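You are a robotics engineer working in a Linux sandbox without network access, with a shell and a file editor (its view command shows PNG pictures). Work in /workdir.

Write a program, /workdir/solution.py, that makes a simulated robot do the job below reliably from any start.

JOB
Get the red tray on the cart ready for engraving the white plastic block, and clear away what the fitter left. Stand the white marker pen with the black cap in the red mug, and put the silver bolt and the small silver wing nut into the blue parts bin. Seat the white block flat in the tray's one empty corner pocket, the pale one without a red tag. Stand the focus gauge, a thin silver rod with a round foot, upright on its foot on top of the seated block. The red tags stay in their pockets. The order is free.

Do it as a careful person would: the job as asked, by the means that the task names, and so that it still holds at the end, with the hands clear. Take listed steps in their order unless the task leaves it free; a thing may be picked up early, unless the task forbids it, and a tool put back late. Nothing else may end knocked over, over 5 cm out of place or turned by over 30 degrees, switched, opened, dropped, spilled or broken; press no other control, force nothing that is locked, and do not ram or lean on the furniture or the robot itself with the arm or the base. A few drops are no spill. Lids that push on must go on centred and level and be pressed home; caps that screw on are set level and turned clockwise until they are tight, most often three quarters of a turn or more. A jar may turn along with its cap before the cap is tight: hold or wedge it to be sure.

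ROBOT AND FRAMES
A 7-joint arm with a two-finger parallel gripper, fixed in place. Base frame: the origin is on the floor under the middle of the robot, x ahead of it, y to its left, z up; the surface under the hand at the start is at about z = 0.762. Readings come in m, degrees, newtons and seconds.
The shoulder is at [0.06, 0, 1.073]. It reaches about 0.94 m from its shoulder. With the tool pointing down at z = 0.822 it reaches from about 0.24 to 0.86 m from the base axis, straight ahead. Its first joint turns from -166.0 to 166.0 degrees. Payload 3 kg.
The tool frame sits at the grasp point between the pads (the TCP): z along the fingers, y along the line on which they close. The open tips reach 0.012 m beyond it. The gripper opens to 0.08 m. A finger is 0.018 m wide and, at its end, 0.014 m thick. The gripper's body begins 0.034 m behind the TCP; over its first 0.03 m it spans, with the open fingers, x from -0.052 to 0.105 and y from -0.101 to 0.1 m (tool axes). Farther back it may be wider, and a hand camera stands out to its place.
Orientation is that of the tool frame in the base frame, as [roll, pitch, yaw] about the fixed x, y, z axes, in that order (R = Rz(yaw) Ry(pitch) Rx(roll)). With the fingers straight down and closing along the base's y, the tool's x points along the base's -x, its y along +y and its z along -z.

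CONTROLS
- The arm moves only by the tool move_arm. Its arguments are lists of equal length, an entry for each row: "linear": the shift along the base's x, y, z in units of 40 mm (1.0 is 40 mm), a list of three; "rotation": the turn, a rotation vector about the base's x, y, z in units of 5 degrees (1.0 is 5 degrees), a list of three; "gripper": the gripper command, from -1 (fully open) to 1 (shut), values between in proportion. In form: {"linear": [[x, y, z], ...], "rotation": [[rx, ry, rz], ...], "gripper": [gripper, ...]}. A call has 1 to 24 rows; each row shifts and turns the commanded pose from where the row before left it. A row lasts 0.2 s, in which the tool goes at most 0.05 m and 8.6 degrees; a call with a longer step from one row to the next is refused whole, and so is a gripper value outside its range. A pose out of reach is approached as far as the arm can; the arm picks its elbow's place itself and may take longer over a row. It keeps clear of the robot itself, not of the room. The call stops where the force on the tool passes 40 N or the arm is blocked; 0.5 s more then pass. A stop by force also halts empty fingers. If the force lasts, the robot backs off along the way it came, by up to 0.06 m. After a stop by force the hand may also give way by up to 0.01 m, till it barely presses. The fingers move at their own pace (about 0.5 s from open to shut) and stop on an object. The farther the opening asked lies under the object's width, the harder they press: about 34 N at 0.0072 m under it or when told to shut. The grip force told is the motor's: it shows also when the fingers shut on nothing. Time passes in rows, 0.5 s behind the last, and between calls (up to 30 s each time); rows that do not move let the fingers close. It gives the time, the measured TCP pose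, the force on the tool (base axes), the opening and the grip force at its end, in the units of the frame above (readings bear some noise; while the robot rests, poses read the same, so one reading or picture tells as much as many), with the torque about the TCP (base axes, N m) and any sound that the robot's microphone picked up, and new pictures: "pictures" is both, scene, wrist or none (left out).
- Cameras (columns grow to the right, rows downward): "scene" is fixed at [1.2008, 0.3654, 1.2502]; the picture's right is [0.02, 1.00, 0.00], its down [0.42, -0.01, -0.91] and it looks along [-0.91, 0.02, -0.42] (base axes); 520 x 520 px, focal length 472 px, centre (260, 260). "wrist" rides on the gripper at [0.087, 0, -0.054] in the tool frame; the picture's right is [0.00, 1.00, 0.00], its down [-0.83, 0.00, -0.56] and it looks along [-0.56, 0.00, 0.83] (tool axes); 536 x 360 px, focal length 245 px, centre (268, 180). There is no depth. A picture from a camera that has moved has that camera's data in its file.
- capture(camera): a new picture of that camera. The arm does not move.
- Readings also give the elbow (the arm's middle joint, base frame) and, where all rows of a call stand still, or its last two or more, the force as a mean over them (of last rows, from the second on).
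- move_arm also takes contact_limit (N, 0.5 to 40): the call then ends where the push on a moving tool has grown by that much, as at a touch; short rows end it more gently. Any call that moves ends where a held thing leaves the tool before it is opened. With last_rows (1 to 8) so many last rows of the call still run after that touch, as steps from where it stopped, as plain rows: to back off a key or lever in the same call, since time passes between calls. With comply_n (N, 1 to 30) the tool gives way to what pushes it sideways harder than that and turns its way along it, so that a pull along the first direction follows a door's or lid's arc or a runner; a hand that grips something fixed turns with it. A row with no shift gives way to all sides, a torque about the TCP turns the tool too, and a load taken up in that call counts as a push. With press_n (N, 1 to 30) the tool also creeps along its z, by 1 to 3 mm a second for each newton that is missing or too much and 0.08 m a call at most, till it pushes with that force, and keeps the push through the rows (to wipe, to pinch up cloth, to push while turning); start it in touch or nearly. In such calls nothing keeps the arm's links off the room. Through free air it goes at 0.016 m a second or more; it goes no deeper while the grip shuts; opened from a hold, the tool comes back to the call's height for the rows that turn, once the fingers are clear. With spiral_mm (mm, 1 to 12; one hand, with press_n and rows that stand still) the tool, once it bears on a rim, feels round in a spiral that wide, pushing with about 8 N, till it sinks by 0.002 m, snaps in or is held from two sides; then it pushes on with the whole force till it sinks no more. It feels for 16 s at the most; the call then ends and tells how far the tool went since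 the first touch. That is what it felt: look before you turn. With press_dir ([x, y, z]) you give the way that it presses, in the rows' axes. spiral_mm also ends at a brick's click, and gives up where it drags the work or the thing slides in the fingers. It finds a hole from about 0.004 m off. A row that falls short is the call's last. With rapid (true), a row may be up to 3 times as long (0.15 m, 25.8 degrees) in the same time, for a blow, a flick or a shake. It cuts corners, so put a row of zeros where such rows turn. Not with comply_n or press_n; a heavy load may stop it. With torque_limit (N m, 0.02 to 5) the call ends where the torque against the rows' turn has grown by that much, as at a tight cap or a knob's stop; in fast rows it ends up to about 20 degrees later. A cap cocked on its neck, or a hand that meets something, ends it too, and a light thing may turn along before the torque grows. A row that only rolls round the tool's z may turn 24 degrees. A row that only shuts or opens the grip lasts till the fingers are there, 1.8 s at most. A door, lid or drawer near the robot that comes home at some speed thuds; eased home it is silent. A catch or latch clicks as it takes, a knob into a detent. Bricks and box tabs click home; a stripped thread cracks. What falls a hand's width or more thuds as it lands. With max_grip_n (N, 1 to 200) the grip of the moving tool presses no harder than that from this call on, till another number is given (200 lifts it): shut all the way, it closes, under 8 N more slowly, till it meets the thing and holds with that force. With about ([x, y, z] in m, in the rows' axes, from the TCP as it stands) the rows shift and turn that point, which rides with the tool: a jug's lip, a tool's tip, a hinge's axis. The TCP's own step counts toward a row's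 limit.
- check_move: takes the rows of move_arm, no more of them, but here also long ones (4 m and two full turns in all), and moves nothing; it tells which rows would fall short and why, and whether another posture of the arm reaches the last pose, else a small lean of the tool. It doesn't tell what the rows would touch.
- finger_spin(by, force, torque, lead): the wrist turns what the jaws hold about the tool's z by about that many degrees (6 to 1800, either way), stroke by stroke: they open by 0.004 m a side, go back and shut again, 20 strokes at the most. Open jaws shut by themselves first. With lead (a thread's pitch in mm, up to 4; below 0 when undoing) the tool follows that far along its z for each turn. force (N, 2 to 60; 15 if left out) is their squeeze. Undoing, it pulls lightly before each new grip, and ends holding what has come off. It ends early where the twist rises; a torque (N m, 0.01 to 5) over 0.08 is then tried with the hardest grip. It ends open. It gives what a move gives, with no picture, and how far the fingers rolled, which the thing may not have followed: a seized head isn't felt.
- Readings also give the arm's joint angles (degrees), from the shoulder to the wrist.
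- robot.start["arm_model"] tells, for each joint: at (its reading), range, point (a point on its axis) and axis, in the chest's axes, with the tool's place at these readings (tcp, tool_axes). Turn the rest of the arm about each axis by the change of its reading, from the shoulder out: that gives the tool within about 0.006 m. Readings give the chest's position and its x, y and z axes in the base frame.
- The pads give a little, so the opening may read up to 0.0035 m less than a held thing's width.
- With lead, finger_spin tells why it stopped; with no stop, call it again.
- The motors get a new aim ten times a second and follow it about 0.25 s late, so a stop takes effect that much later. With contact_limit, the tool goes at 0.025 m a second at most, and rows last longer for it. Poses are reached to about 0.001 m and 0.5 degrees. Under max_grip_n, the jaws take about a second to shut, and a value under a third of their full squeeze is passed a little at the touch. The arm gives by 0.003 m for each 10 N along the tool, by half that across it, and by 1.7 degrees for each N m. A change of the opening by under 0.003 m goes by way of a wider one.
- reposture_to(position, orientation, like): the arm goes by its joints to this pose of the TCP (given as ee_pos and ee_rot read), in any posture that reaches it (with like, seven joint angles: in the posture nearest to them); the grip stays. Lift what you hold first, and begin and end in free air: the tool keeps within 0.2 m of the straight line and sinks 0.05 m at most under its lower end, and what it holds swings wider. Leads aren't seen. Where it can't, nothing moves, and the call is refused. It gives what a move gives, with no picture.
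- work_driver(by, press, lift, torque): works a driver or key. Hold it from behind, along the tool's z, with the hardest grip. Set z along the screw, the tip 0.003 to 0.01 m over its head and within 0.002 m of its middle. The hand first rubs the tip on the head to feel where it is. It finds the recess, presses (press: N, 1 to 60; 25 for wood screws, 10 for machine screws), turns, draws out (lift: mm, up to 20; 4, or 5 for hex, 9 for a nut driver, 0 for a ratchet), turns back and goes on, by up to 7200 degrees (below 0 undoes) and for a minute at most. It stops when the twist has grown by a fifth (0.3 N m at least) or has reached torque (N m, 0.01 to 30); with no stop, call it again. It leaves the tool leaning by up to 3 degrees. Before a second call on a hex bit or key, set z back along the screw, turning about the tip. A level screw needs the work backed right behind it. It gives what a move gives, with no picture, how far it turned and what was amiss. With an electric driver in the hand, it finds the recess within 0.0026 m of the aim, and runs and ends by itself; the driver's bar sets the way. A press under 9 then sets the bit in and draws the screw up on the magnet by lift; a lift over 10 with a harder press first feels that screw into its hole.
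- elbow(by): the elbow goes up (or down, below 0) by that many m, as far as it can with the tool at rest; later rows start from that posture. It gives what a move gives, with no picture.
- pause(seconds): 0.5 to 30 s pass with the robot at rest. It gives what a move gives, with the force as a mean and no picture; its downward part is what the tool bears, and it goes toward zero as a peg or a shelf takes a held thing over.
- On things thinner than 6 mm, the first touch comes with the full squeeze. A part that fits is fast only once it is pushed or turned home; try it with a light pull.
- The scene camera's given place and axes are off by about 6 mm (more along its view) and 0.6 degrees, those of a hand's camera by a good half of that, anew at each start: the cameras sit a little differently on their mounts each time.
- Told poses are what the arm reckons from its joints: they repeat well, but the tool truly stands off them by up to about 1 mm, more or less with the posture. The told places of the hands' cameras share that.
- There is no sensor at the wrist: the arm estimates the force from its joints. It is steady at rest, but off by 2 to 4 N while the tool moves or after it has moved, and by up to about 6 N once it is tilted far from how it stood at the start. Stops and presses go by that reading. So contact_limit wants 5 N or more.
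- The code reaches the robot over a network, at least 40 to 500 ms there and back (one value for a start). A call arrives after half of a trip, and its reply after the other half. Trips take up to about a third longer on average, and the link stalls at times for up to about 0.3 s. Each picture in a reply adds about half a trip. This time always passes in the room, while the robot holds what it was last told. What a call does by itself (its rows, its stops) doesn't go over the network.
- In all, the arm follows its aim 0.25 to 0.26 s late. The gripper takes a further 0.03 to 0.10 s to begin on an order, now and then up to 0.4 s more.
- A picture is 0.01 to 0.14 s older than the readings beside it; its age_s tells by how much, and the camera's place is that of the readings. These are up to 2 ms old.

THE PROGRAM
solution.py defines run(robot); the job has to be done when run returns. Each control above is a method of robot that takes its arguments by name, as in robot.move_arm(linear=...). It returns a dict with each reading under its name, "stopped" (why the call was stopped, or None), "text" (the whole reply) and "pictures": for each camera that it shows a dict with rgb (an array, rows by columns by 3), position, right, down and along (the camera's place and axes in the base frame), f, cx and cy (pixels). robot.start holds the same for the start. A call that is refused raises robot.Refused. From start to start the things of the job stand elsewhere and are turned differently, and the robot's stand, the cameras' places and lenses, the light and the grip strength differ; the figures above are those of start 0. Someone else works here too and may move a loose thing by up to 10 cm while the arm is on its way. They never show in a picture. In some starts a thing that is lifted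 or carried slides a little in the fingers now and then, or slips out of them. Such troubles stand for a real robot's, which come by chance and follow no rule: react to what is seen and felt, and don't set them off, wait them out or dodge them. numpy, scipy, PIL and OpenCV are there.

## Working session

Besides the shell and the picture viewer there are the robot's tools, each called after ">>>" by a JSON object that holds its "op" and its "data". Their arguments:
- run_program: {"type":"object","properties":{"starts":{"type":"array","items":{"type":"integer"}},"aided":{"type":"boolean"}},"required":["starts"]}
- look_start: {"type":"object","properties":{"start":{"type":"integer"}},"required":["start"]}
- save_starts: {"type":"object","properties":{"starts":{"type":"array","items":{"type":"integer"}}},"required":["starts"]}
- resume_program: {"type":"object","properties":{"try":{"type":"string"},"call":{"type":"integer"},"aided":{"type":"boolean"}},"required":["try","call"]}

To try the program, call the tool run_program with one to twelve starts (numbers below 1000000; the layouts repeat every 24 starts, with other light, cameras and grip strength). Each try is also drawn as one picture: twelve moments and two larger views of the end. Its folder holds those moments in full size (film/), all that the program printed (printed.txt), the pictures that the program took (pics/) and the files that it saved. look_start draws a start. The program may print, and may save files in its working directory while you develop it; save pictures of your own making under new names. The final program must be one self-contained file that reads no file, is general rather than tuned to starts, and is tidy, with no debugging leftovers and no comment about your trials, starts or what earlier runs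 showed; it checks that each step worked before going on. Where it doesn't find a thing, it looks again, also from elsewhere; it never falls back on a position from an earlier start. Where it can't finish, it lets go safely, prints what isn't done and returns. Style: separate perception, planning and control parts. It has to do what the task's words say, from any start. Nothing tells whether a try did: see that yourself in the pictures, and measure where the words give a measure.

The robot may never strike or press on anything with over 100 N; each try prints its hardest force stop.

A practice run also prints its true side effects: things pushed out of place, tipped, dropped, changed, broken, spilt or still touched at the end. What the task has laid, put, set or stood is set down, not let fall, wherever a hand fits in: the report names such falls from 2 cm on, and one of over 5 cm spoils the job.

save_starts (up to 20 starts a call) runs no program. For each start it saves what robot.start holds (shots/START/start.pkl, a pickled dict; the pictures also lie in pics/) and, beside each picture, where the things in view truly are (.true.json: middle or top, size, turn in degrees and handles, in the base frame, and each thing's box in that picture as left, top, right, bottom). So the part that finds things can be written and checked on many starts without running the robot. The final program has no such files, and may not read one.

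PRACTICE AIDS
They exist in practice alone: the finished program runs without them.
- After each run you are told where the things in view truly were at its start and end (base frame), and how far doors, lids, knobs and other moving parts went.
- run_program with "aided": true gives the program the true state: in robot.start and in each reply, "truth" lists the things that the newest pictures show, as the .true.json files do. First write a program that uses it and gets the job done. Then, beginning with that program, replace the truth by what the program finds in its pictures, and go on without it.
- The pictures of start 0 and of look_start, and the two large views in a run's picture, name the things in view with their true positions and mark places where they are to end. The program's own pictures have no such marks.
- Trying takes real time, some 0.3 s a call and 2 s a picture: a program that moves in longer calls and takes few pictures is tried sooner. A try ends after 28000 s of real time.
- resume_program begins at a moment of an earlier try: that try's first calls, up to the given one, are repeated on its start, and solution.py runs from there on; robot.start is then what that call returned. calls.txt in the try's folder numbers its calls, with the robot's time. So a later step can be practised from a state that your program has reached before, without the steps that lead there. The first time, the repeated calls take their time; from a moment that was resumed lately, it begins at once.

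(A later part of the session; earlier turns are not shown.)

```bash
cd /workdir/dev; cat src/2_plan.py
```

```text
# ======================================================================================
# Planning
# ======================================================================================


class Kinematics:
    """The arm's joints, from the model that the robot tells at the start."""

    STRETCHED_ELBOW = 28.0
    ROOM_WEIGHTS = (1, 1, 1, 2.5, 1, 1, 0.8)

    def __init__(self, start):
        model = start["arm_model"]
        chest = Pose(start["chest position"], np.transpose(start["chest axes"]))
        self.at = np.radians(model["at"])
        self.limits = np.radians(model["range"])
        self.limits[3, 0] = np.radians(self.STRETCHED_ELBOW)
        self.points = chest.apply(model["point"])
        self.axes = unit(np.array(model["axis"]) @ chest.R.T)
        self.tool = chest @ Pose(model["tcp"], np.transpose(model["tool_axes"]))
        self.shoulder = self.points[1]

    def azimuth(self, point):
        return heading(point - self.shoulder)

    def radius(self, point):
        return float(np.hypot(*(point - self.shoulder)[:2]))

    def point_at(self, azimuth, radius, z):
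        return np.append(self.shoulder[:2] + radius * turn(Z, azimuth)[:2, 0], z)

    def forward(self, q):
        """For rows of joint angles (radians): tool places and turns, joint points and axes."""
        R, p = np.tile(np.eye(3), (len(q), 1, 1)), np.zeros((len(q), 3))
        points, axes = [], []
        for point, axis, angle in zip(self.points, self.axes, (q - self.at).T):
            points.append(R @ point + p)
            axes.append(R @ axis)
            R = R @ turn(axis, np.degrees(angle))
            p = points[-1] - R @ point
        return R @ self.tool.p + p, R @ self.tool.R, np.stack(points, 1), np.stack(axes, 1)

    def solve(self, poses):
        """Elbow-up joint angles for tool poses, and the degrees left to the nearest joint limit.

        The slack is negative where the pose is out of reach.
        """
        goal_p, goal_R = np.array([pose.p for pose in poses]), np.array([pose.R for pose in poses])
        azimuths = np.array([self.azimuth(pose.p) for pose in poses])
        twists = np.array([split_turn(pose.R)[1] for pose in poses])
        q = np.radians(np.tile([0.0, 25.0, 0.0, 105.0, 0.0, 50.0, 0.0], (len(poses), 1)))
        q[:, 0] = np.radians(azimuths)
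        q[:, 6] = np.radians(wrap(azimuths - twists + 45) - 45)
        for _ in range(40):
            p, R, points, axes = self.forward(q)
            twist = Rotation.from_matrix(goal_R @ R.transpose(0, 2, 1)).as_rotvec()
            error = np.hstack([goal_p - p, 0.3 * twist])
            J = np.concatenate([np.cross(axes, p[:, None] - points), 0.3 * axes], 2).transpose(0, 2, 1)
            drift = -0.3 * q * [0, 0, 1, 0, 0.2, 0, 0]
            wanted = error[..., None] - J @ drift[..., None]
            damped = J @ J.transpose(0, 2, 1) + 2e-5 * np.eye(6)
            step = drift + (J.transpose(0, 2, 1) @ np.linalg.solve(damped, wanted))[..., 0]
            step /= np.maximum(np.abs(step).max(1, keepdims=True) / 0.3, 1)
            q = np.clip(q + step, *self.limits.T)
        room = np.degrees(np.minimum(q - self.limits[:, 0], self.limits[:, 1] - q))
        slack = (room * self.ROOM_WEIGHTS).min(1)
        return q, np.where(np.linalg.norm(error, axis=1) < 0.002, slack, -1.0)

    def wrist_balls(self, q):
        """Centres and radii of balls that cover the wrist and the forearm."""
        _, _, points, axes = (part[0] for part in self.forward(q[None]))
        wrist, across, back = points[5], axes[5], -axes[4]
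        places = [(0, 0, 0.052), (0.04, 0, 0.052), (0.08, 0, 0.050), (0.075, 0.06, 0.045),
                  (0.06, 0.12, 0.050), (0.02, 0.19, 0.060), (0, 0.26, 0.060)]
        return np.array([wrist + a * across + b * back for a, b, _ in places]), np.array(places)[:, 2]


def split_turn(R):
    """A tool's turn as a tilt away from straight down (rotation vector) and a heading."""
    axis = np.cross(-Z, R[:, 2])
    tilt = unit(axis) * np.arctan2(np.linalg.norm(axis), -R[2, 2])
    return tilt, heading(-Rotation.from_rotvec(-tilt).apply(R[:, 0]))


TIP_CLEARANCE = 0.0015


@dataclass
class Load:
    """The thing in the hand, its pose in the tool frame, and the opening that holds it."""
    name: str
    in_tool: Pose
    width: float


@dataclass
class Option:
    """A tool pose to choose from, the fingers' opening there, how unwelcome it is, and the load it has.

    The tool comes straight down from a hover, after a look from there or from a little farther back.
    With a push, it goes on by that shift.
    """
    tool: Pose
    opening: float
    cost: float
    load: Load
    hover: float
    back: float = 0.0
    push: np.ndarray = None

    @property
    def above(self):
        return self.tool.raised(self.hover)

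    @property
    def lookout(self):
        return Pose(self.above.p - self.back * unit(self.tool.R[:, 2] * (1, 1, 0)), self.tool.R)


@dataclass
class Hold:
    """In a thing's frame: where the pads take it, what they close along, and what is to point up."""
    point: np.ndarray
    axis: np.ndarray
    width: float
    cost: float = 0.0
    up: np.ndarray = None


PEN_LEAN = 18.0
HOLDS = {
    "block": [Hold(shift * X, Y, BLOCK_SIZE[1], 60 * abs(shift), Z) for shift in (0, 0.012, -0.012)] + [
        Hold(NONE, X, BLOCK_SIZE[0], 3.0, Z)],
    "gauge": [Hold(TAB.p, Y, TAB_SIZE[1], 0.0, Z), Hold(TAB.p, TAB.R[:, 0], 0.011, 1.0, Z)] + [
        Hold(TAB.p, turn(Z, across) @ Y, 0.011, 1.2, Z) for across in (30, -30, 60, -60)],
    "pen": [Hold(end * along * X, Y, 2 * PEN_RADIUS, cost, turn(Y, -end * PEN_LEAN) @ (end * X))
            for end in (1, -1) for along, cost in ((0.047, 0.0), (0.054, 0.5))],
    "bolt": [Hold(along * X, axis, 0.009, cost) for axis in (Y, Z)
             for along, cost in ((-0.008, 0.0), (0.004, 0.7), (0.016, 1.5))] + [Hold(NONE, X, 0.057, 2.0)],
    "nut": [Hold(0.016 * Z, X, 0.037), Hold(0.005 * Z, Y, 0.013, 2.0), Hold(0.009 * Z, Z, 0.012, 3.0)] + [
        Hold(0.005 * Z, turn(Z, across) @ Y, 0.016, 2.5) for across in (40, -40)],
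}
PITCHES = (0, 10, -10, 18, -18, 25, -25, 33, -33, 40, 47)
MAX_TILT = 62.0

# How the open fingers fit round a thing: their play, their shift along the pads, and the cost of that.
FITS = ((0.022, 0.0, 0.0), (0.010, 0.0, 1.0), (0.010, 0.006, 2.0), (0.010, -0.006, 2.0))


def finger_fits(name, scene, hold, R, width):
    """Yields places, openings and costs for fingers that are turned by R and have to span a width at a hold.

    Their tips should reach well past the hold. Beside a step they may open less, hold off their middle, or end short.
    """
    point, base = scene.things[name].apply(hold.point), scene.body(name)[:, 2].min()
    for play, aside, cost in FITS:
        opening, place = min(width + play, MAX_OPENING), point + aside * np.cross(Z, R[:, 1])
        fingers = closing_fingers(opening, hold.width) @ R.T
        floors = np.maximum(scene.floor(place + fingers, name, 0.002), base)
        place[2] = max(place[2], (floors - fingers[:, 2]).max() + TIP_CLEARANCE)
        depth = point[2] - place[2] - fingers[:, 2].min()
        if depth > -0.0035 and opening > width + 0.0075:
            yield place, opening, cost + max(0.005 - depth, 0) / 0.0012
        if floors.max() < base + 0.002:
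            return


def grasp_options(name, scene, homeward):
    """Ways to take a thing as it rests; if homeward, only such as let it be turned for its home.

    The pads turn the thing into line as they close, so the fingers may come askew.
    """
    thing, base, options = scene.pose_of(name), scene.body(name)[:, 2].min(), []
    for hold, side, pitch in product(HOLDS[name], (90, -90), PITCHES):
        point, axis = thing.apply(hold.point), thing.R @ hold.axis
        square = hand_turn(heading(axis) + side, pitch)
        later = angle_between(square[:, 2], -thing.R @ hold.up) if homeward and hold.up is not None else 0
        if abs(axis[2]) > 0.45 or later > MAX_TILT:
            continue
        levelled = Rotation.align_vectors([axis * (1, 1, 0)], [axis])[0].as_matrix() @ thing.R
        thin, flat = hold.width < 0.02, point[2] - base < 0.005
        for skew in (0, 15, -15, 30, -30, 45, -45) if thin else (0, 10, -10):
            R, held = turn(Z, skew) @ square, Pose(point, turn(Z, skew) @ levelled) @ Pose(-hold.point)
            cost = hold.cost + (pitch / (20 if flat else 35)) ** 2 + (later / 35) ** 2 + abs(skew) / (15 if thin else 6)
            width = hold.width + FINGER_WIDTH * np.tan(np.radians(abs(skew)))
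            for place, opening, fit_cost in finger_fits(name, scene, hold, R, width):
                tool = Pose(place, R)
                load = Load(name, tool.inverse() @ held, hold.width)
                options.append(Option(tool, opening, cost + fit_cost, load, hover=0.14))
    return options


def bin_options(load, bin_pose):
    """Low releases over the bin's front half, the bolt ahead of the nut.

    The bin is narrower than the hand with its camera. So the hand is pitched until a side wall
    passes under the camera's stalk, and rolled until the palm clears the low front wall.
    """
    wanted = -0.048 if load.name == "bolt" else -0.028
    opening = min(load.width + 0.012, MAX_OPENING)
    return [Option(bin_pose @ Pose((-side * 0.037, along, height), hand_turn(90 - side * 90, pitch, -side * 8)),
                   opening, 250 * (height - 0.039) + 30 * abs(along - wanted) + abs(pitch - 20) / 20, load, hover=0.17)
            for side, pitch, along, height in product(
                (1, -1), (20, 10), (-0.048, -0.038, -0.028), (0.039, 0.042, 0.046, 0.051, 0.056))]


def wall_options(bin_pose, push):
    """Grips on the top of the bin's side walls, to push it along. On the trailing wall it cannot tip."""
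    return [Option(bin_pose @ Pose((side * 0.0725, along, BIN_SIZE[2] - 0.012), hand_turn(yaw, pitch)), 0.03,
                   20 * abs(along) + abs(pitch) / 20 + 2 * side * unit(push) @ bin_pose.R[:, 0],
                   Load("bin", LEVEL, 0.005), hover=0.05, push=push)
            for side, along, yaw, pitch in product((1, -1), (0, 0.05, -0.05), (90, -90), (0, 18, -18))]


def sweep_options(name, scene):
    """Pushes with the shut fingers that take a thing along the plate's side, best out past a corner."""
    plate, half, options = scene.things.get("plate"), PLATE_SIZE[0] / 2, []
    for side in range(0, 360, 90) if plate else ():
        edge = plate @ Pose(NONE, turn(Z, side)) @ Pose(half * X)
        out, along, _ = edge.local(scene.body(name)).T
        if not -0.01 < out.min() < 0.025 or abs(along).min() > half:
            continue
        for way, yaw, lean, sway in product((1, -1), range(0, 360, 90), (0, 20, -20, 35, -35), (0, 15, -15)):
            R = turn(X, lean) @ turn(Y, sway) @ hand_turn(yaw)
            fingers = closing_fingers(0.0, 0.0) @ R.T
            height = 0.002 - fingers[:, 2].min()
            low = fingers[height + fingers[:, 2] < PLATE_SIZE[2] + 0.004]
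            start = (way * along).min() - 0.006
            tool = edge @ Pose((0.003 - low[:, 0].min(), way * (start - (way * low[:, 1]).max()), height), R)
            for length, cost in ((half - start, 10 * (half - start)), (0.04, 4)):
                options.append(Option(tool, 0.0, cost + abs(lean) / 25 + abs(sway) / 10, Load(name, LEVEL, 0.0),
                                      hover=0.06, push=way * length * edge.R[:, 1]))
    return options


def mug_options(load, mug):
    """The pen's long end down on the mug's floor, its top leaning away from the hand."""
    grip = load.in_tool.inverse()
    end = -np.sign(grip.p[0])
    tip = Pose(end * PEN_LENGTH / 2 * X, turn(Z, 90 - end * 90))
    options = []
    for lean, azimuth in product((PEN_LEAN, PEN_LEAN / 2), range(0, 360, 15)):
        offset = (MUG_HEIGHT - MUG_FLOOR) / 2 * np.tan(np.radians(lean))
        place = Pose(mug.p, turn(Z, azimuth)) @ Pose(
            (offset, 0, MUG_FLOOR + PEN_RADIUS * np.sin(np.radians(lean))), turn(Y, 90 - lean))
        options.append(Option(place @ tip.inverse() @ grip, load.width + 0.016, 2 - 2 * lean / PEN_LEAN, load,
                              hover=0.125, back=0.06))
    return options


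def resting_options(load, poses):
    """The held thing at any of the poses."""
    opening = min(load.width + (0.024 if load.name == "gauge" else 0.012), MAX_OPENING)
    return [Option(pose @ load.in_tool.inverse(), opening, 0.0, load, hover=0.035) for pose in poses]


@dataclass
class Errand:
    """A thing to be carried to its home, or else to a spot on the tray where it is easier to take."""
    name: str
    spot: Pose = None

    @property
    def target(self):
        return "tray" if self.spot else HOMES[self.name]

    def places(self, load, scene):
        """Ways to set the held thing down."""
        target, up = scene.pose_of(self.target), BLOCK_SIZE[2] / 2 * Z
        if self.spot:
            return resting_options(load, [self.spot])
        if self.name == "block":
            return resting_options(load, [scene.pocket @ Pose(up, turn(Z, yaw)) for yaw in (0, 180)])
        if self.name == "gauge":
            yaws = range(0, 360, 15) if scene.is_home("block") else ()
            return resting_options(load, [Pose(target.p + up, turn(Z, yaw)) for yaw in yaws])
        return mug_options(load, target) if self.name == "pen" else bin_options(load, target)


class Planner:
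    """Chooses tool poses and routes that are in reach and clear of the things on the cart."""

    MIN_CLEARANCE, GOOD_CLEARANCE, ROUTE_CLEARANCE = 0.004, 0.020, 0.025
    MIN_SLACK, GOOD_SLACK = 4.0, 20.0
    BIN_PUSH = 0.038

    def __init__(self, kinematics, scene):
        self.kinematics, self.scene = kinematics, scene
        self.hand_points = surface(HAND_SOLIDS, 0.007)
        self.failed = []

    def supposing(self, name, pose):
        """A planner for the time when a thing is at another pose, or with None in the hand."""
        planner = copy(self)
        planner.scene = scene = copy(self.scene)
        scene.things = {other: place for other, place in {**scene.things, name: pose}.items() if place}
        return planner

    def clearance(self, option, q):
        """The least gap of hand, wrist and load on the straight way down to an option."""
        scene, name = self.scene, option.load.name
        under = ("block",) if scene.over("block", BLOCK_SIZE, option.tool.p) else ()
        hand = option.tool.apply(self.hand_points)
        touching = [option.tool.apply(surface(finger_solids(option.opening), 0.007))]
        if name not in scene.things:
            touching.append((option.tool @ option.load.in_tool).apply(BODIES[name]))
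        balls, radii = self.kinematics.wrist_balls(q)
        gaps = [hand[:, 2] - scene.floor(hand, name), balls[:, 2] - radii - CART_Z]
        for height in (0.0, 0.015, 0.035, 0.06, 0.09, 0.12):
            gaps += [scene.gaps(hand + height * Z), scene.gaps(balls + height * Z) - radii,
                     scene.gaps(np.vstack(touching) + height * Z, (name, *under))]
            least = min(map(np.min, gaps))
            if least < self.MIN_CLEARANCE:
                break
        return least

    def lowest(self, place):
        """Where feeling for the floor ends: a little past a place, or with the fingertips just clear of the floor."""
        fingers = place.tool.apply(closing_fingers(place.opening, place.load.width))
        room = (fingers[:, 2] - self.scene.floor(fingers, place.load.name)).min()
        return place.tool.raised(max(TIP_CLEARANCE - room, -0.008))

    def slack_costs(self, poses):
        """Joint angles for tool poses, and a cost that rises near the joints' limits."""
        q, slack = self.kinematics.solve(poses)
        return q, np.where(slack < self.MIN_SLACK, np.inf, 2 * np.maximum(1 - slack / self.GOOD_SLACK, 0))

    def failures(self, tool):
        """How often a pose much like this one has been tried in vain."""
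        return sum(tool.distance(other) < 0.03 and tool.angle(other) < 25 for other in self.failed)

    def ranked(self, options, now):
        """Yields the options that are in reach and clear, with their full costs, the best first."""
        if not options:
            return
        q, tight = self.slack_costs([option.tool for option in options] + [option.lookout for option in options])
        costs = tight.reshape(2, -1).max(0) + [
            option.cost + now.angle(option.tool) / 200 + now.distance(option.tool) / 0.15
            + 2 * self.failures(option.tool) for option in options]
        checked = []
        for i in np.argsort(costs)[:np.isfinite(costs).sum()]:
            while checked and checked[0].cost <= costs[i]:
                yield checked.pop(0)
            clearance = self.clearance(options[i], q[i])
            if clearance >= self.MIN_CLEARANCE:
                checked.append(replace(options[i], cost=costs[i] + 2 * max(0, 1 - clearance / self.GOOD_CLEARANCE)))
                checked.sort(key=lambda option: option.cost)
        yield from checked

    def carries(self, errand, now):
        """A few grasps for an errand, each with the way to set the thing down, the best pair first."""
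        options = grasp_options(errand.name, self.scene, homeward=not errand.spot)
        carrying, pairs = self.supposing(errand.name, None), []
        for grasp in islice(self.ranked(options, now), 30):
            place = next(carrying.ranked(errand.places(grasp.load, self.scene), grasp.tool), None)
            pairs += [(grasp, place)] if place else []
            if len(pairs) == 6:
                break
        return sorted(pairs, key=lambda pair: pair[0].cost + pair[1].cost)

    def errands(self, name, now):
        """Yields the errand straight home, and then detours by spots from which a way leads home."""
        yield Errand(name)
        thing, tray, detours = self.scene.pose_of(name), self.scene.pose_of("tray"), []
        height = TRAY_SIZE[2] + thing.p[2] - self.scene.body(name)[:, 2].min()
        for x, yaw in product((0.0, -0.6), range(0, 360, 30)):
            spot = Pose(tray.apply((*np.multiply((x, 0.6), self.scene.corner), height)), turn(Z, yaw) @ thing.R)
            pairs = self.supposing(name, spot).carries(Errand(name), now)
            if pairs and spot.distance(thing) > 0.03:
                detours.append((pairs[0][0].cost + pairs[0][1].cost, Errand(name, spot)))
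        yield from (errand for _, errand in sorted(detours, key=lambda detour: detour[0])[:8])

    def sweeps(self, name, now):
        """Yields pushes that free a thing from the plate's side, with room for hand and thing all the way."""
        for option in self.ranked(sweep_options(name, self.scene), now):
            shifts = [Pose(share * option.push) for share in (0.25, 0.5, 0.75, 1.0)]
            way = [replace(option, tool=shift @ option.tool) for shift in shifts]
            body = np.vstack([shift.apply(self.scene.body(name)) for shift in shifts])
            if len(list(self.ranked(way, now))) == len(way) and self.scene.gaps(body, (name,)).min() > 0:
                yield option

    def bin_pushes(self, name, now):
        """Yields small pushes of the bin away from a thing that lies beside it, if there is room for them."""
        scene = self.scene
        bin_pose, half = scene.pose_of("bin"), np.divide(BIN_SIZE, 2)
        beside = bin_pose.local(scene.pose_of(name).p) * (1, 1, 0)
        away = bin_pose.R @ (np.clip(beside, -half, half) - beside)
        inside = [other for other, pose in scene.things.items() if scene.over("bin", BIN_SIZE, pose.p)]
        for askew in (0, 30, -30) if name not in inside and np.linalg.norm(away) < 0.09 else ():
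            push = turn(Z, askew) @ unit(away) * self.BIN_PUSH
            walls = bin_pose.apply(WALLS["bin"]) + push
            if (scene.gaps(walls, (name, *inside)).min() > self.MIN_CLEARANCE
                    and not scene.over("plate", PLATE_SIZE, walls).any()):
                yield from self.ranked(wall_options(bin_pose, push), now)

    def viewpoints(self, name, target, height, aside, now):
        """Yields tool poses at a height over the cart whose camera sees a thing's place from ever other sides.

        The camera aims so far aside of the place, to see past a load.
        """
        inward = unit((self.kinematics.shoulder - target) * (1, 1, 0))
        tools, sights, costs = [], [], []
        for yaw, pitch, short in product(range(0, 360, 30), (-4, 8, 20, 32), (0, 0.05, 0.1, 0.17)):
            camera = Pose((CART_Z + height) * Z, hand_turn(yaw, pitch)) @ CAMERA_IN_TOOL
            aim = camera.p + camera.R[:, 2] * (target[2] - camera.p[2]) / camera.R[2, 2]
            camera.p += target + short * inward + aside * camera.R[:, 0] - aim
            tools.append(camera @ CAMERA_IN_TOOL.inverse())
            sights.append(unit(camera.p - target))
            costs.append(abs(pitch - 8) / 30 + 10 * short)
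        sights = np.array(sights)
        costs += self.slack_costs(tools)[1] + 6 * self.scene.hidden(target, sights, name)
        while np.isfinite(costs).any():
            best = np.argmin(costs + [now.angle(tool) / 150 for tool in tools])
            now = tools[best]
            costs += 4 * np.maximum(1 - np.linalg.norm(sights - sights[best], axis=1) / 0.6, 0)
            costs[best] = np.inf
            yield now

    def swing(self, start, goal, last_joint, steps=16):
        """Poses on an arc round the shoulder, turning the way that the last joint allows."""
        kin = self.kinematics
        goal_joint = np.degrees(kin.solve([goal])[0][0, 6])
        ends = []
        for pose, joint in ((start, last_joint), (goal, goal_joint)):
            azimuth = kin.azimuth(pose.p)
            tilt, twist = split_turn(turn(Z, -azimuth) @ pose.R)
            ends.append([azimuth, kin.radius(pose.p), pose.p[2], wrap(twist + joint) - joint, *tilt])
        return [Pose(kin.point_at(azimuth, radius, z),
                     turn(Z, azimuth) @ Rotation.from_rotvec(tilt).as_matrix() @ hand_turn(twist))
                for azimuth, radius, z, twist, *tilt in np.linspace(*ends, steps + 1)]

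    def route(self, start, goal, last_joint, opening, load=None):
        """Up, across and down, no higher than it takes to pass over all things."""
        points = [self.hand_points[::3], surface(finger_solids(opening), 0.01)]
        if load:
            points.append(load.in_tool.apply(BODIES[load.name]))
        points = np.vstack(points)
        arc = self.swing(start, goal, last_joint)
        floor = CART_Z + TRAY_SIZE[2]
        for height in np.arange(min(start.p[2], goal.p[2]), 1.3, 0.015):
            across = [Pose((*pose.p[:2], max(pose.p[2], height)), pose.R) for pose in arc]
            swept = (pose.apply(points) for pose in across)
            gaps = (min(self.scene.gaps(part).min(), part[:, 2].min() - floor) for part in swept)
            if all(gap >= self.ROUTE_CLEARANCE for gap in gaps):
                return across + [goal]
        raise Trouble("no clear route")
```

```bash
cd /workdir/dev; cat src/3_control.py; cat src/1a_shapes.py
```

```text
# ======================================================================================
# Control
# ======================================================================================


class Setback(Trouble):
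    """Something went amiss that another attempt may get over."""


class Slipped(Exception):
    """The thing in the hand has slipped out."""


class Arm:
    """Moves the tool and the fingers, and keeps the newest readings."""

    SHIFT_UNIT, TURN_UNIT, MAX_ROWS = 0.04, 5.0, 24
    FAST, CARRY, GENTLE, SLOW, CREEP = 0.04, 0.03, 0.02, 0.01, 0.004
    TURN_STEP = 7.5
    TOUCH, PUSH = 6.0, 15.0
    EMPTY = 0.003

    def __init__(self, robot):
        self.robot = robot
        self.command = -1.0
        self.load = None
        self._read(robot.start)

    def _read(self, reply):
        self.pose = Pose(reply["ee_pos"], Rotation.from_euler("xyz", reply["ee_rot"], degrees=True).as_matrix())
        self.joints = np.array(reply["joint angles"])
        self.opening = reply["opening"]
        if self.load and self.opening < self.EMPTY:
            name, self.load = self.load.name, None
            raise Slipped(f"the {name} slipped out of the fingers")
        return reply

    def _ask(self, control, **arguments):
        try:
            return getattr(self.robot, control)(**arguments)
        except self.robot.Refused as refusal:
            raise Setback(f"the robot refused {control}: {refusal}") from None

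    def _act(self, control, **arguments):
        return self._read(self._ask(control, **arguments))

    def _rows(self, poses):
        steps = list(zip([self.pose] + poses, poses))
        return dict(
            linear=[((b.p - a.p) / self.SHIFT_UNIT).tolist() for a, b in steps],
            rotation=[(Rotation.from_matrix(b.R @ a.R.T).as_rotvec(degrees=True) / self.TURN_UNIT).tolist()
                      for a, b in steps],
            gripper=[self.command] * len(steps))

    def _paced(self, path, step):
        """One pose a row along the path, easing in and out."""
        path = [self.pose] + path
        marks = np.cumsum([0] + [max(a.distance(b) / step, a.angle(b) / self.TURN_STEP, 1e-6)
                                 for a, b in zip(path, path[1:])])
        strides = np.array([0.5] + [1.0] * int(marks[-1]) + [0.5])
        poses = []
        for at in np.interp(np.cumsum(strides) / strides.sum() * marks[-1], marks, range(len(path))):
            i = min(int(at), len(path) - 2)
            a, b = path[i:i + 2]
            twist = Rotation.from_matrix(b.R @ a.R.T).as_rotvec() * (at - i)
            poses.append(Pose(a.p + (b.p - a.p) * (at - i), Rotation.from_rotvec(twist).as_matrix() @ a.R))
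        return poses

    def can_follow(self, path):
        return "would fall short" not in self._ask("check_move", **self._rows(path))

    def follow(self, path, step=FAST, feel=None):
        """Goes along the poses. It stops where it feels a given force, and tells whether it did."""
        poses = self._paced(path, min(step, self.CARRY) if self.load else step)
        limit = dict(contact_limit=feel) if feel else {}
        for first in range(0, len(poses), self.MAX_ROWS):
            part = poses[first:first + self.MAX_ROWS]
            reply = self._act("move_arm", **self._rows(part), **limit)
            if reply["stopped"] and feel:
                return True
            if reply["stopped"] or self.pose.distance(part[-1]) > 0.008 or self.pose.angle(part[-1]) > 4:
                raise Setback(f"the arm did not get there ({reply['stopped'] or 'out of reach'})")
        return False

    def reposture(self, pose, joints):
        """Goes by the joints, where no straight way leads to the pose."""
        self._act("reposture_to", position=pose.p.tolist(), like=joints.tolist(),
                  orientation=Rotation.from_matrix(pose.R).as_euler("xyz", degrees=True).tolist())

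    def raise_elbow(self):
        """The elbow drifts sideways as the arm travels; the plans reckon with it up."""
        if abs(self.joints[2]) > 15:
            self._act("elbow", by=0.2)

    def set_opening(self, opening):
        self.load = None
        self.command = float(np.clip(1 - 2 * opening / MAX_OPENING, -1, 1))
        self._act("move_arm", **self._rows([self.pose]))

    def picture(self, camera):
        """A picture, taken once the arm has come to rest."""
        self._act("pause", seconds=0.5)
        return self._ask("capture", camera=camera)["pictures"][camera]


class Pilot:
    """Takes the tool from pose to pose along planned routes."""

    def __init__(self, arm, planner):
        self.arm, self.planner = arm, planner

    def reaches(self, first, *others):
        """Whether the robot agrees that it can go over to a pose, and on to the others."""
        arm = self.arm
        return arm.can_follow(self.planner.swing(arm.pose, first, arm.joints[6]) + list(others))

    def reachable(self, option):
        return self.reaches(option.tool.raised(0.14), option.lookout, option.above, option.tool)

    def rise(self, height):
        """Straight up, till the tool is at least so high over the cart."""
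        missing = CART_Z + height - self.arm.pose.p[2]
        if missing > 0.005:
            self.arm.follow([self.arm.pose.raised(missing)])

    def travel(self, goal):
        arm = self.arm
        path = self.planner.route(arm.pose, goal, arm.joints[6], arm.opening, arm.load)
        if arm.can_follow(path):
            arm.follow(path)
        else:
            height = max(pose.p[2] for pose in path) + 0.06
            self.rise(height - CART_Z)
            above = goal.raised(height - goal.p[2])
            arm.reposture(above, np.degrees(self.planner.kinematics.solve([above])[0][0]))
            arm.follow([goal])
        arm.raise_elbow()


# ======================================================================================
# Perception
# ======================================================================================

RED, BLUE, DARK, PALE, PLAIN, METAL, BARE = range(7)


class Shape:
    """What a thing looks like: marks along its edges, and marks of a known colour.

    A mark has a point, a tangent, two faces of which one must be turned to the camera, and two
    half-axes. These span the cross-section of a round part, whose outline shifts with the view.
    """

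    def __init__(self, spacing, edge_kind="any"):
        self.spacing, self.edge_kind = spacing, edge_kind
        self.edges, self.spots, self.colours = np.zeros((0, 6, 3)), np.zeros((0, 6, 3)), np.zeros(0, int)

    @property
    def size(self):
        return np.linalg.norm(self.edges[:, 0], axis=1).max()

    def _add(self, parts, colour):
        marks = np.stack(np.broadcast_arrays(*parts), 1)
        if colour is None:
            self.edges = np.vstack([self.edges, marks])
        else:
            self.spots = np.vstack([self.spots, marks[::2]])
            self.colours = np.append(self.colours, [colour] * len(marks[::2]))
        return self

    def line(self, a, b, colour=None, faces=(NONE, NONE), half_axes=(NONE, NONE)):
        along = np.subtract(b, a)
        points = np.linspace(a, b, 2 * int(np.ceil(np.linalg.norm(along) / self.spacing)) + 1)[1::2]
        return self._add((points, unit(along), *faces, *half_axes), colour)

    def path(self, corners, colour=None):
        for a, b in zip(corners, corners[1:]):
            self.line(a, b, colour)
        return self

    def rod(self, a, b, radius, colour=None, thin=None):
        """Both outlines of a round part, flattened along y if thin is given."""
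        half_axes = (radius * unit(np.cross(np.subtract(b, a), Y)), (thin or radius) * Y)
        return self.line(a, b, colour, half_axes=half_axes).line(b, a, colour, half_axes=half_axes)

    def ring(self, centre, axis, radius, colour=None, on="rim"):
        """A circle round an axis, on a part's "side", on its "end", or on the "rim" between them."""
        marks = max(8, int(2 * np.pi * radius / self.spacing))
        out = turn(axis, np.arange(marks) * 360 / marks) @ Y
        faces = (axis if on == "end" else out, out if on == "side" else axis)
        return self._add((centre + radius * out, np.cross(axis, out), *faces, NONE, NONE), colour)

    def box(self, pose, size):
        for (along, u, v), i, j in product(((X, Y, Z), (Y, Z, X), (Z, X, Y)), (-1, 1), (-1, 1)):
            ends = pose.apply((i * u + j * v + (-along, along)) * size / 2)
            self.line(*ends, faces=(i * pose.R @ u, j * pose.R @ v))
        return self


def trace(marks, R, p):
    """For poses of marks in a camera's frame: their points, their normals in the picture, and weights.

    A weight is zero where the mark is turned away, and small where its line is seen end on.
    """
    points, tangents, face_a, face_b, half_a, half_b = marks.transpose(1, 2, 0).astype(p.dtype)
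    eye = -np.einsum("ni,nij->nj", p, R)

    def towards_eye(vectors):
        return eye @ vectors - (points * vectors).sum(0)

    facing = np.maximum(towards_eye(face_a), towards_eye(face_b)) >= 0
    a, b = (towards_eye(np.cross(half, tangents, axis=0))[:, None] for half in (half_a, half_b))
    seen = R @ (points + (a * half_a + b * half_b) / (np.sqrt(a * a + b * b) + 1e-12)) + p[..., None]
    (x, y, z), (dx, dy, dz) = seen.transpose(1, 0, 2), (R @ tangents).transpose(1, 0, 2)
    normals = (dy * z - dz * y) + 1j * (dz * x - dx * z)
    lengths = abs(normals) + 1e-9
    return seen.transpose(0, 2, 1), normals / lengths, facing * lengths / np.sqrt(x * x + y * y + z * z)


def rectangle(centre, size):
    return centre + np.array([(1, 1, 0), (1, -1, 0), (-1, -1, 0), (-1, 1, 0), (1, 1, 0)]) * size / 2


def tray_shape(pocket=None):
    top = TRAY_SIZE[2] * Z
    shape = Shape(0.012, "red").path(rectangle(top, TRAY_SIZE))
    shape.path(rectangle(top, (0.32, 0.08, 0)), RED).path(rectangle(top, (0.14, 0.22, 0)), RED)
    shape.path(rectangle(NONE, np.add(TRAY_SIZE, 0.04)), PLAIN)
    if pocket is not None:
        shape.spacing = 0.005
        shape.path(rectangle(top + (*pocket, 0), POCKET_SIZE))
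    return shape


def plate_shape():
    """The metal plate that is screwed to the cart. It is no part of the job, but things roll against it."""
    top = PLATE_SIZE[2] * Z
    shape = Shape(0.01).box(Pose(top / 2), PLATE_SIZE).path(rectangle(top, (0.17, 0.17, 0)), PALE)
    for screw in rectangle(top, (0.194, 0.194, 0))[1:]:
        shape.ring(screw, Z, 0.0068)
    for hole in top + turn(Z, np.arange(0, 360, 60)) @ (0.075, 0, 0):
        shape.ring(hole, Z, 0.0043)
    return shape


def bin_shape():
    x, y, z = BIN_SIZE[0] / 2, BIN_SIZE[1] / 2, BIN_SIZE[2]
    shape = Shape(0.012).path([(-x, -y, z), (-x, y, z), (x, y, z), (x, -y, z)])
    for along, height in ((-y, BIN_FRONT_HEIGHT), (-y + 0.008, BIN_FRONT_HEIGHT), (BIN_LEDGE, z)):
        shape.line((-x, along, height), (x, along, height))
    for side in (-1, 1):
        shape.line((side * x, -y, 0), (side * x, -y, z))
        shape.line((side * x, y, 0), (side * x, y, z), faces=(side * X, Y))
        shape.line((side * x, -y, 0), (side * x, y, 0), faces=(side * X, -Z))
        shape.line((-x, side * y, 0), (x, side * y, 0), faces=(side * Y, -Z))
    shape.path([(-0.066, -0.1, 0.11), (-0.066, 0.108, 0.118), (0.066, 0.108, 0.118), (0.066, -0.1, 0.11)], BLUE)
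    return shape.path(rectangle(0.02 * Z, (0.124, 0.2, 0)), BLUE)


def mug_shape():
    rim = MUG_HEIGHT * Z
    shape = Shape(0.007).rod(0.1 * rim, rim, MUG_RADIUS).ring(0.003 * Z, -Z, 0.0355)
    shape.ring(rim, Z, MUG_RADIUS).ring(rim, Z, 0.035)
    handle = np.array([(0.040, 0, 0.083), (0.060, 0, 0.083), (0.071, 0, 0.070),
                       (0.071, 0, 0.034), (0.060, 0, 0.021), (0.040, 0, 0.021)])
    for a, b in zip(handle, handle[1:]):
        shape.rod(a, b, 0.005).line(a, b, RED)
    for height in (0.03, 0.07):
        shape.ring(height * Z, Z, MUG_RADIUS - 0.002, RED, on="side")
    return shape.ring(rim, Z, 0.02, PLAIN)


def block_shape():
    top = BLOCK_SIZE[2] / 2 * Z
    return Shape(0.004).box(LEVEL, BLOCK_SIZE).path(rectangle(top / 2, (0.06, 0.032, 0)), PALE)


def gauge_shape():
    rod, tab = ROD.apply([NONE, ROD_LENGTH * Z]), TAB.apply([-0.009 * Z, 0.009 * Z])
    shape = Shape(0.003, "metal").ring(NONE, -Z, FOOT_RADIUS).ring(FOOT_HEIGHT * Z, Z, FOOT_RADIUS)
    shape.rod(*rod, ROD_RADIUS).box(TAB, TAB_SIZE)
    shape.line(*rod, METAL).line(*tab, METAL).ring(FOOT_HEIGHT / 2 * Z, Z, 0.009, METAL)
    return shape.rod(0.02 * Z, tab[1], 0.014, BARE)


def pen_shape():
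    plug, cap, end = -0.062 * X, 0.018 * X, PEN_LENGTH / 2 * X
    shape = Shape(0.004).rod(-end, cap, 0.0083).rod(cap, end, PEN_RADIUS)
    shape.ring(plug, X, 0.0083, on="side").ring(cap, X, PEN_RADIUS, on="side")
    shape.ring(-end, -X, 0.0078).ring(end, X, 0.0075)
    return shape.rod(0.95 * plug, 0.6 * cap, 0.005, PALE).rod(1.4 * cap, 0.95 * end, 0.0055, DARK)


def bolt_shape():
    head, neck, tip = -0.029 * X, -0.0225 * X, 0.029 * X
    shape = Shape(0.003, "metal").rod(neck, tip, 0.0048).rod(head, neck, 0.009)
    shape.ring(head, -X, 0.0088).ring(neck, X, 0.009).ring(tip, X, 0.0045)
    shape.line(neck, tip, METAL).rod(head, neck, 0.0065, METAL)
    return shape.rod(0.6 * neck, tip, 0.009, BARE).line(1.2 * tip, 1.5 * tip, BARE)


def nut_shape():
    top = 0.009 * Z
    shape = Shape(0.002, "metal").rod(NONE, top, 0.0067).ring(NONE, -Z, 0.0075, on="end").ring(top, Z, 0.0062)
    shape.ring(NONE, -Z, 0.0033, on="end").ring(top, Z, 0.003, on="end").ring(0.8 * top, Z, 0.0048, METAL)
    for side in (-1, 1):
        root, tip = np.array([(side * 0.008, 0, 0.0085), (side * 0.0165, 0, 0.0168)])
        shape.rod(root, tip, 0.0033, thin=0.0019).line(root, tip, METAL).line(tip, root, METAL)
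        shape.rod(1.4 * root, tip, 0.0078, BARE, thin=0.006).line(1.3 * tip, 1.7 * tip, BARE)
    return shape


SHAPES = dict(tray=tray_shape(), plate=plate_shape(), bin=bin_shape(), mug=mug_shape(), block=block_shape(),
              gauge=gauge_shape(), pen=pen_shape(), bolt=bolt_shape(), nut=nut_shape())
```

```bash
cd /workdir/dev; cat src/0_head.py; cat pen_data.py h.py raw.py ev.py; cat build.sh
```

```text
"""Clears the red tray, seats the white block in it and stands the focus gauge on the block.

The parts, in order: geometry, perception, planning, control, and the job that joins them.
Lengths are in metres and angles in degrees. Poses are in the base frame unless said otherwise.
"""
from contextlib import contextmanager
from copy import copy
from dataclasses import dataclass, replace
from functools import cache
from itertools import chain, count, cycle, islice, product

import cv2
import numpy as np
from scipy.ndimage import map_coordinates
from scipy.spatial.transform import Rotation

HOMES = dict(bolt="bin", nut="bin", pen="mug", block="tray", gauge="block")


class Trouble(Exception):
    """A step could not be planned or did not work."""


# ======================================================================================
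# Geometry
# ======================================================================================

X, Y, Z = np.eye(3)
NONE = np.zeros(3)

CART_Z = 0.762
PLATE_SIZE = (0.23, 0.23, 0.0165)
TRAY_SIZE = (0.345, 0.2575, 0.007)
POCKET_SIZE = (0.0775, 0.0495, 0.003)
CORNER_POCKET = (0.124, 0.094)
BLOCK_SIZE = (0.072, 0.044, 0.015)
BIN_SIZE = (0.148, 0.233, 0.125)
BIN_FRONT_HEIGHT, BIN_FLOOR, BIN_LEDGE = 0.064, 0.004, 0.101
MUG_RADIUS, MUG_BORE, MUG_HEIGHT, MUG_FLOOR = 0.038, 0.034, 0.097, 0.009
PEN_LENGTH, PEN_RADIUS = 0.135, 0.009
FOOT_RADIUS, FOOT_HEIGHT = 0.013, 0.005
ROD_RADIUS, ROD_LENGTH, ROD_LEAN = 0.0027, 0.045, 5.3
TAB_SIZE = (0.0115, 0.007, 0.022)


def turn(axis, degrees):
    """The rotation matrix for a turn about an axis; several angles give several matrices."""
    return Rotation.from_rotvec(np.multiply.outer(degrees, axis), degrees=True).as_matrix()


def wrap(degrees):
    return (degrees + 180.0) % 360.0 - 180.0


def heading(vector):
    return np.degrees(np.arctan2(vector[1], vector[0]))


def unit(vectors):
    return vectors / np.maximum(np.linalg.norm(vectors, axis=-1, keepdims=True), 1e-12)


def angle_between(a, b):
    return np.degrees(np.arccos(np.clip(a @ b, -1, 1)))


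def distinct(points, apart):
    """The points without those that lie near an earlier one."""
    return [p for i, p in enumerate(points) if all(np.linalg.norm(p - other) > apart for other in points[:i])]


class Pose:
    """A rigid placement that takes a point x to R x + p."""

    def __init__(self, p=(0.0, 0.0, 0.0), R=np.eye(3)):
        self.p = np.array(p, float)
        self.R = np.array(R, float)

    def __matmul__(self, other):
        return Pose(self.apply(other.p), self.R @ other.R)

    def apply(self, points):
        return np.asarray(points) @ self.R.T + self.p

    def local(self, points):
        return (np.asarray(points) - self.p) @ self.R

    def inverse(self):
        return Pose(-self.p @ self.R, self.R.T)

    def raised(self, height):
        return Pose(self.p + height * Z, self.R)

    def distance(self, other):
        return float(np.linalg.norm(self.p - other.p))

    def angle(self, other):
        return float(np.degrees(Rotation.from_matrix(self.R.T @ other.R).magnitude()))


def hand_turn(yaw, pitch=0.0, roll=0.0):
    """Fingers down and the camera facing the heading yaw; pitch raises the camera's side."""
    return turn(Z, yaw) @ turn(X, roll) @ np.diag([-1.0, 1.0, -1.0]) @ turn(Y, pitch)


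class Box:
    def __init__(self, centre, size, R=np.eye(3)):
        self.pose, self.half = Pose(centre, R), np.array(size) / 2

    def distance(self, points):
        beyond = np.abs(self.pose.local(points)) - self.half
        return np.linalg.norm(np.maximum(beyond, 0), axis=-1) + np.minimum(beyond.max(-1), 0)

    def surface(self, step):
        ticks = [np.linspace(-h, h, int(np.ceil(2 * h / step)) + 1) for h in self.half]
        grid = np.array(list(product(*ticks)))
        return self.pose.apply(grid[np.isclose(np.abs(grid), self.half).any(1)])


class Tube:
    """A cylinder about the z axis, solid unless it has a bore."""

    def __init__(self, radius, low, high, bore=None):
        self.radius, self.low, self.high, self.bore = radius, low, high, bore

    def distance(self, points):
        r = np.hypot(points[..., 0], points[..., 1])
        side = r - self.radius if self.bore is None else np.maximum(r - self.radius, self.bore - r)
        end = np.maximum(points[..., 2] - self.high, self.low - points[..., 2])
        return np.hypot(np.maximum(side, 0), np.maximum(end, 0)) + np.minimum(np.maximum(side, end), 0)

    def surface(self, step):
        angles = np.linspace(0, 2 * np.pi, int(np.ceil(2 * np.pi * self.radius / step)), endpoint=False)
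        heights = np.linspace(self.low, self.high, int(np.ceil((self.high - self.low) / step)) + 1)
        return np.array([(self.radius * np.cos(a), self.radius * np.sin(a), z) for a in angles for z in heights])


# The gauge's rod leans a little on its foot, and ends in a flat tab.
ROD = Pose(FOOT_HEIGHT * Z, turn(Y, -ROD_LEAN))
TAB = ROD @ Pose((ROD_LENGTH + TAB_SIZE[2] / 2) * Z)

# Block, pen and bolt have their origins in their middles, the others under their feet.
SOLIDS = {
    "bin": [Box((side * 0.0725, 0, 0.0625), (0.005, BIN_SIZE[1], BIN_SIZE[2])) for side in (-1, 1)] + [
        Box((0, 0.113, 0.0625), (BIN_SIZE[0], 0.007, BIN_SIZE[2])),
        Box((0, 0.108, 0.115), (BIN_SIZE[0], 0.017, 0.020)),
        Box((0, -0.114, BIN_FRONT_HEIGHT / 2), (BIN_SIZE[0], 0.010, BIN_FRONT_HEIGHT)),
        Box((0, 0, 0.006), (0.14, 0.22, 0.012))],
    "mug": [Tube(MUG_RADIUS, 0, MUG_HEIGHT, MUG_BORE), Box((0.057, 0, 0.052), (0.040, 0.012, 0.074))],
    "block": [Box(NONE, BLOCK_SIZE)],
    "gauge": [Tube(FOOT_RADIUS, 0, FOOT_HEIGHT), Box(ROD.apply(0.034 * Z), (*TAB_SIZE[:2], 0.066), ROD.R)],
    "pen": [Box(NONE, (PEN_LENGTH, 2 * PEN_RADIUS, 2 * PEN_RADIUS))],
    "bolt": [Box(NONE, (0.058, 0.010, 0.010)), Box((-0.0255, 0, 0), (0.007, 0.019, 0.017))],
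    "nut": [Tube(0.007, 0, 0.009), Box((0, 0, 0.013), (0.038, 0.004, 0.012))],
}

# The ways each thing can rest on a level floor, or lean on a step. The usual one comes first.
LEVEL = Pose()
RESTS = {
    "tray": [LEVEL], "plate": [LEVEL], "bin": [LEVEL], "mug": [LEVEL],
    "block": [Pose(BLOCK_SIZE[2] / 2 * Z)],
    "gauge": [LEVEL] + [Pose((0, side * 0.036, 0.013), turn(X, side * 98)) for side in (1, -1)],
    "pen": [Pose(height * Z, turn(Y, lean)) for lean, height in ((0, PEN_RADIUS), (10, 0.021), (-10, 0.021))],
    "bolt": [Pose(height * Z, turn(Y, lean)) for lean, height in ((4, 0.007), (23, 0.016), (-18, 0.017), (-90, 0.029))],
    "nut": [LEVEL, Pose(0.020 * Z, turn(X, 180))] + [
        Pose((-0.008, 0, height), turn(Y, lean) @ turn(Z, twist)) for lean, twist, height in (
            (111, 90, 0.010), (90, 90, 0.0065), (69, 45, 0.007), (69, -45, 0.007),
            (50, 30, 0.0045), (50, -30, 0.0045))],
}
PEN_IN_MUG = [Pose(turn(X, lean)[2] @ (0, PEN_RADIUS, PEN_LENGTH / 2) * Z, turn(X, lean) @ turn(Y, end * 90))
              for lean in (14, 22, 30) for end in (1, -1)]

# The hand without its fingers, in the tool frame: palm, side box, camera with stalk, and wrist.
HAND_SOLIDS = [
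    Box((0, 0, -0.047), (0.050, 0.203, 0.026)),
    Box((0, 0, -0.084), (0.064, 0.204, 0.048)),
    Box((0, 0.008, -0.120), (0.072, 0.190, 0.024)),
    Box((0, -0.045, -0.135), (0.072, 0.090, 0.040)),
    Box((-0.041, 0, -0.067), (0.022, 0.032, 0.046)),
    Box((0.097, 0, -0.070), (0.026, 0.026, 0.026), turn(Y, -34)),
    Box((0.058, 0, -0.086), (0.066, 0.012, 0.012), turn(Y, -22)),
    Tube(0.045, -0.25, -0.10),
]
FINGER_TIP, FINGER_WIDTH, FINGER_THICKNESS = 0.012, 0.018, 0.015
MAX_OPENING = 0.08
CAMERA_IN_TOOL = Pose((0.087, 0, -0.054), turn(Y, -34.3) @ turn(Z, 90))


def finger_solids(opening):
    """Both fingers at an opening, in the tool frame."""
    return [Box((0, side * (opening / 2 + y), z), size) for side in (-1, 1) for y, z, size in (
        (FINGER_THICKNESS / 2, 0.0, (FINGER_WIDTH, FINGER_THICKNESS, 2 * FINGER_TIP)),
        (0.0160, -0.024, (0.022, 0.020, 0.024)))]


def knuckles(opening):
    """Where the fingers join the palm, in the tool frame."""
    return [Box((0, side * (opening / 2 + 0.02), -0.04), (0.03, 0.035, 0.02)) for side in (-1, 1)]


def surface(solids, step):
    return np.vstack([solid.surface(step) for solid in solids])


@cache
def closing_fingers(opening, width):
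    """Points on both fingers on their way from an opening to a thing's width, in the tool frame."""
    return surface(finger_solids(opening) + finger_solids(width), 0.005)
from ev import *
D=[]
for r in logs('0*'):
    try: L=Log(r)
    except Exception as e: continue
    for e in L.events:
        if e['kind']=='hand' and e['name'] in e['truth']:
            D.append(dict(run=L.name,name=e['name'],pic=L.pics[e['idx'][0]],mount=(L.mount.p,L.mount.R),prior=e['prior'],truth=e['truth'][e['name']]))
pickle.dump(D,open('/tmp/hand.pkl','wb')); print(len(D))
import sys,glob,pickle,time,os
sys.path.insert(0,'/workdir/dev')
from m import mont
for _f in sorted(glob.glob('/workdir/dev/src/[0-3]*.py')): exec(compile(open(_f).read(),_f,'exec'))
cv2.setNumThreads(1)
np.set_printoptions(suppress=True,linewidth=200)
NAMES={'marker pen':'pen','red mug':'mug','bolt':'bolt','parts bin':'bin','wing nut':'nut','white plastic block':'block','focus gauge':'gauge','red tray corner pocket':'pocket'}
MID=dict(bin=(0,0,.0625),mug=(.0195,0,.0485),block=(0,0,0),gauge=(0,0,.036),pen=(0,0,0),bolt=(0,0,.0015),nut=(0,0,.0095),tray=(0,0,0.0035))
def truths(lst): return {NAMES[x['name']]:x for x in lst if x['name'] in NAMES}
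def true_pose(n,x):
    R=turn(Z,x['yaw'])@RESTS[n][0].R
    return Pose(np.array(x['centre'])-R@MID[n],R)
def true_tray(t): return Pose(t['top'],turn(Z,t['yaw']))@Pose((-0.124,0.094,-0.004))
def draw(img,view,shape,pose,k=1,col=(0,255,0)):
    q=view.pose.inverse()@pose; P,N,F=(a[0] for a in trace(shape.edges,q.R[None],q.p[None])); u=view.pixels(P)
    for a,f in zip(u,F):
        if f and abs(a)<3000: cv2.circle(img,(int(round((a.real+.5)*k-.5)),int(round((a.imag+.5)*k-.5))),1,col,-1)
    return img
def crop(view,shape,pose,size=260,more=()):
    q=view.pose.inverse()@pose; P,N,F=(a[0] for a in trace(shape.edges,q.R[None],q.p[None])); u=view.pixels(P)
    c=complex((u.real.min()+u.real.max())/2,(u.imag.min()+u.imag.max())/2); h=min(max(np.ptp(u.real),np.ptp(u.imag))*.65+6,260); k=size/(2*h)
    A=np.array([[k,0,size/2-k*c.real],[0,k,size/2-k*c.imag]]); im=cv2.warpAffine(view.rgb,A,(size,size),flags=cv2.INTER_CUBIC)
    for sh,po,col in((shape,pose,(0,255,0)),)+tuple(more):
        q=view.pose.inverse()@po; P,N,F=(a[0] for a in trace(sh.edges,q.R[None],q.p[None])); u=view.pixels(P)
        for a in u[F>0]:
            a=(a-c)*k+size/2*(1+1j)
            if abs(a)<3000: cv2.circle(im,(int(round(a.real)),int(round(a.imag))),1,col,-1)
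    return im
def covers(e):
    tool=Pose(*e['tool']); return [tool.apply(b.surface(1))for b in finger_solids(e['opening'])]+[tool.apply(Box((0,s*(e['opening']/2+.02),-.04),(.03,.035,.02)).surface(1)) for s in(-1,1)]
RUNS=[r for r in sorted(glob.glob('/workdir/runs/00[679]_*'))]
def load(r): return pickle.load(open(r+'/log.pkl','rb'))
def setup(r):
    m,t,c=pickle.load(open('/workdir/dev/cal.pkl','rb'))[r]; m=Pose(*m); tray=Pose(*t)
    def floor(p):
        l=tray.local(np.column_stack([p[:,:2],np.zeros(len(p))])); return CART_Z+TRAY_SIZE[2]*(abs(l[:,:2])<np.array(TRAY_SIZE[:2])/2).all(1)
    return m,tray,floor
# an unaided run's pictures, replayed through the survey's perception
from h import *
import json
class Raw:
    def __init__(s,r,opening=.08):
        s.r='/workdir/runs/'+r; num=lambda f:int(f.split('/')[-1].split('_')[0])
        s.files={num(f):f for f in sorted(glob.glob(s.r+'/pics/*_wrist.png'),key=num)}; s.nums=list(s.files)[1:]; s.mount=LEVEL
        s.S=Scene(); s.over=[s.view(n) for n in s.nums[:5]]; s.tv=[s.view(n) for n in s.nums[5:9]]
        c=np.mean([v.pose.p for v in s.tv],0); f=s.S.sightings('tray',s.tv,c,.3)[0]; s.mount=s.S.note_tray(s.tv+s.over,f.pose)
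    def view(s,n,opening=.08):
        f=s.files[n]; p=json.load(open(f[:-3]+'json')); p['rgb']=cv2.imread(f)[...,::-1].copy()
        cam=Pose(p['position'],np.column_stack([p['right'],p['down'],p['along']])); tool=cam@CAMERA_IN_TOOL.inverse()
        v=View(p,s.mount,[tool.apply(b.surface(1)) for b in finger_solids(opening)+knuckles(opening)]); v.rgb=p['rgb']; v.tool=tool; return v
from h import *
class Log:
    def __init__(s,r):
        s.r=r if '/' in r else '/workdir/runs/'+r; d=pickle.load(open(s.r+'/log.pkl','rb')); s.pics,s.events=d['pics'],d['events']; s.mount=Pose(*d['mount']); s.name=s.r.split('/')[-1]
    def view(s,i):
        e=s.pics[i]; tool=Pose(*e['tool']); c=[tool.apply(b.surface(1)) for b in finger_solids(e['opening'])+knuckles(e['opening'])]
        if e['load']: c+=[(tool@Pose(*e['load'][1])).apply(b.surface(.01)) for b in SOLIDS[e['load'][0]]]
        v=View(e['picture'],s.mount,c); v.tool=tool; v.rgb=e['picture']['rgb']; return v
    def views(s,e): return [s.view(i) for i in e['idx']]
    def scene(s,e):
        S=Scene(); S.things={n:Pose(*p) for n,p in e['things'].items()}; S.corner=e['corner']; return S
def logs(pat='0[1-9]*'): return [r for r in sorted(glob.glob('/workdir/runs/'+pat)) if os.path.exists(r+'/log.pkl')]
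def terr(n,pose,e): return np.linalg.norm(pose.apply(MID[n])-e['truth'][n]['centre'])*1000 if n in e['truth'] else -1
if __name__=='__main__':
    L=Log(sys.argv[1])
    if len(sys.argv)==2: print(' '.join(f"{i}:{e['kind'][:4]}-{e['name']}" for i,e in enumerate(L.events) if e['kind']!='confirm' or e['result'])); sys.exit()
    ims=[];lab=[]
    for a in sys.argv[2].split(','):
        e=L.events[int(a)]; n=e['name']
        for v in L.views(e):
            P=v.tool@Pose(*e['result']) if e['kind']=='hand' else Pose(*e['result'][0]) if e['kind']=='inspect' else Pose(*e['things'][n])
            if len(sys.argv)>3: ims.append(draw(v.rgb.copy(),v,SHAPES[n],P))
            else: ims.append(crop(v,SHAPES[n],P,300))
            lab.append(f"{a} {e['kind']} {n}")
    mont(ims,3 if len(sys.argv)>3 else 6,'/workdir/dev/a.png',lab)
cd /workdir/dev
cat src/*.py > final.py
if [ "$1" = final ]; then cp final.py ../solution.py; else cat pre.py final.py wrap.py $1 > ../solution.py; fi
cd ..; python -c "import solution; print('ok', len(open('solution.py').readlines()))"; python -m pyflakes dev/final.py 2>/dev/null
```

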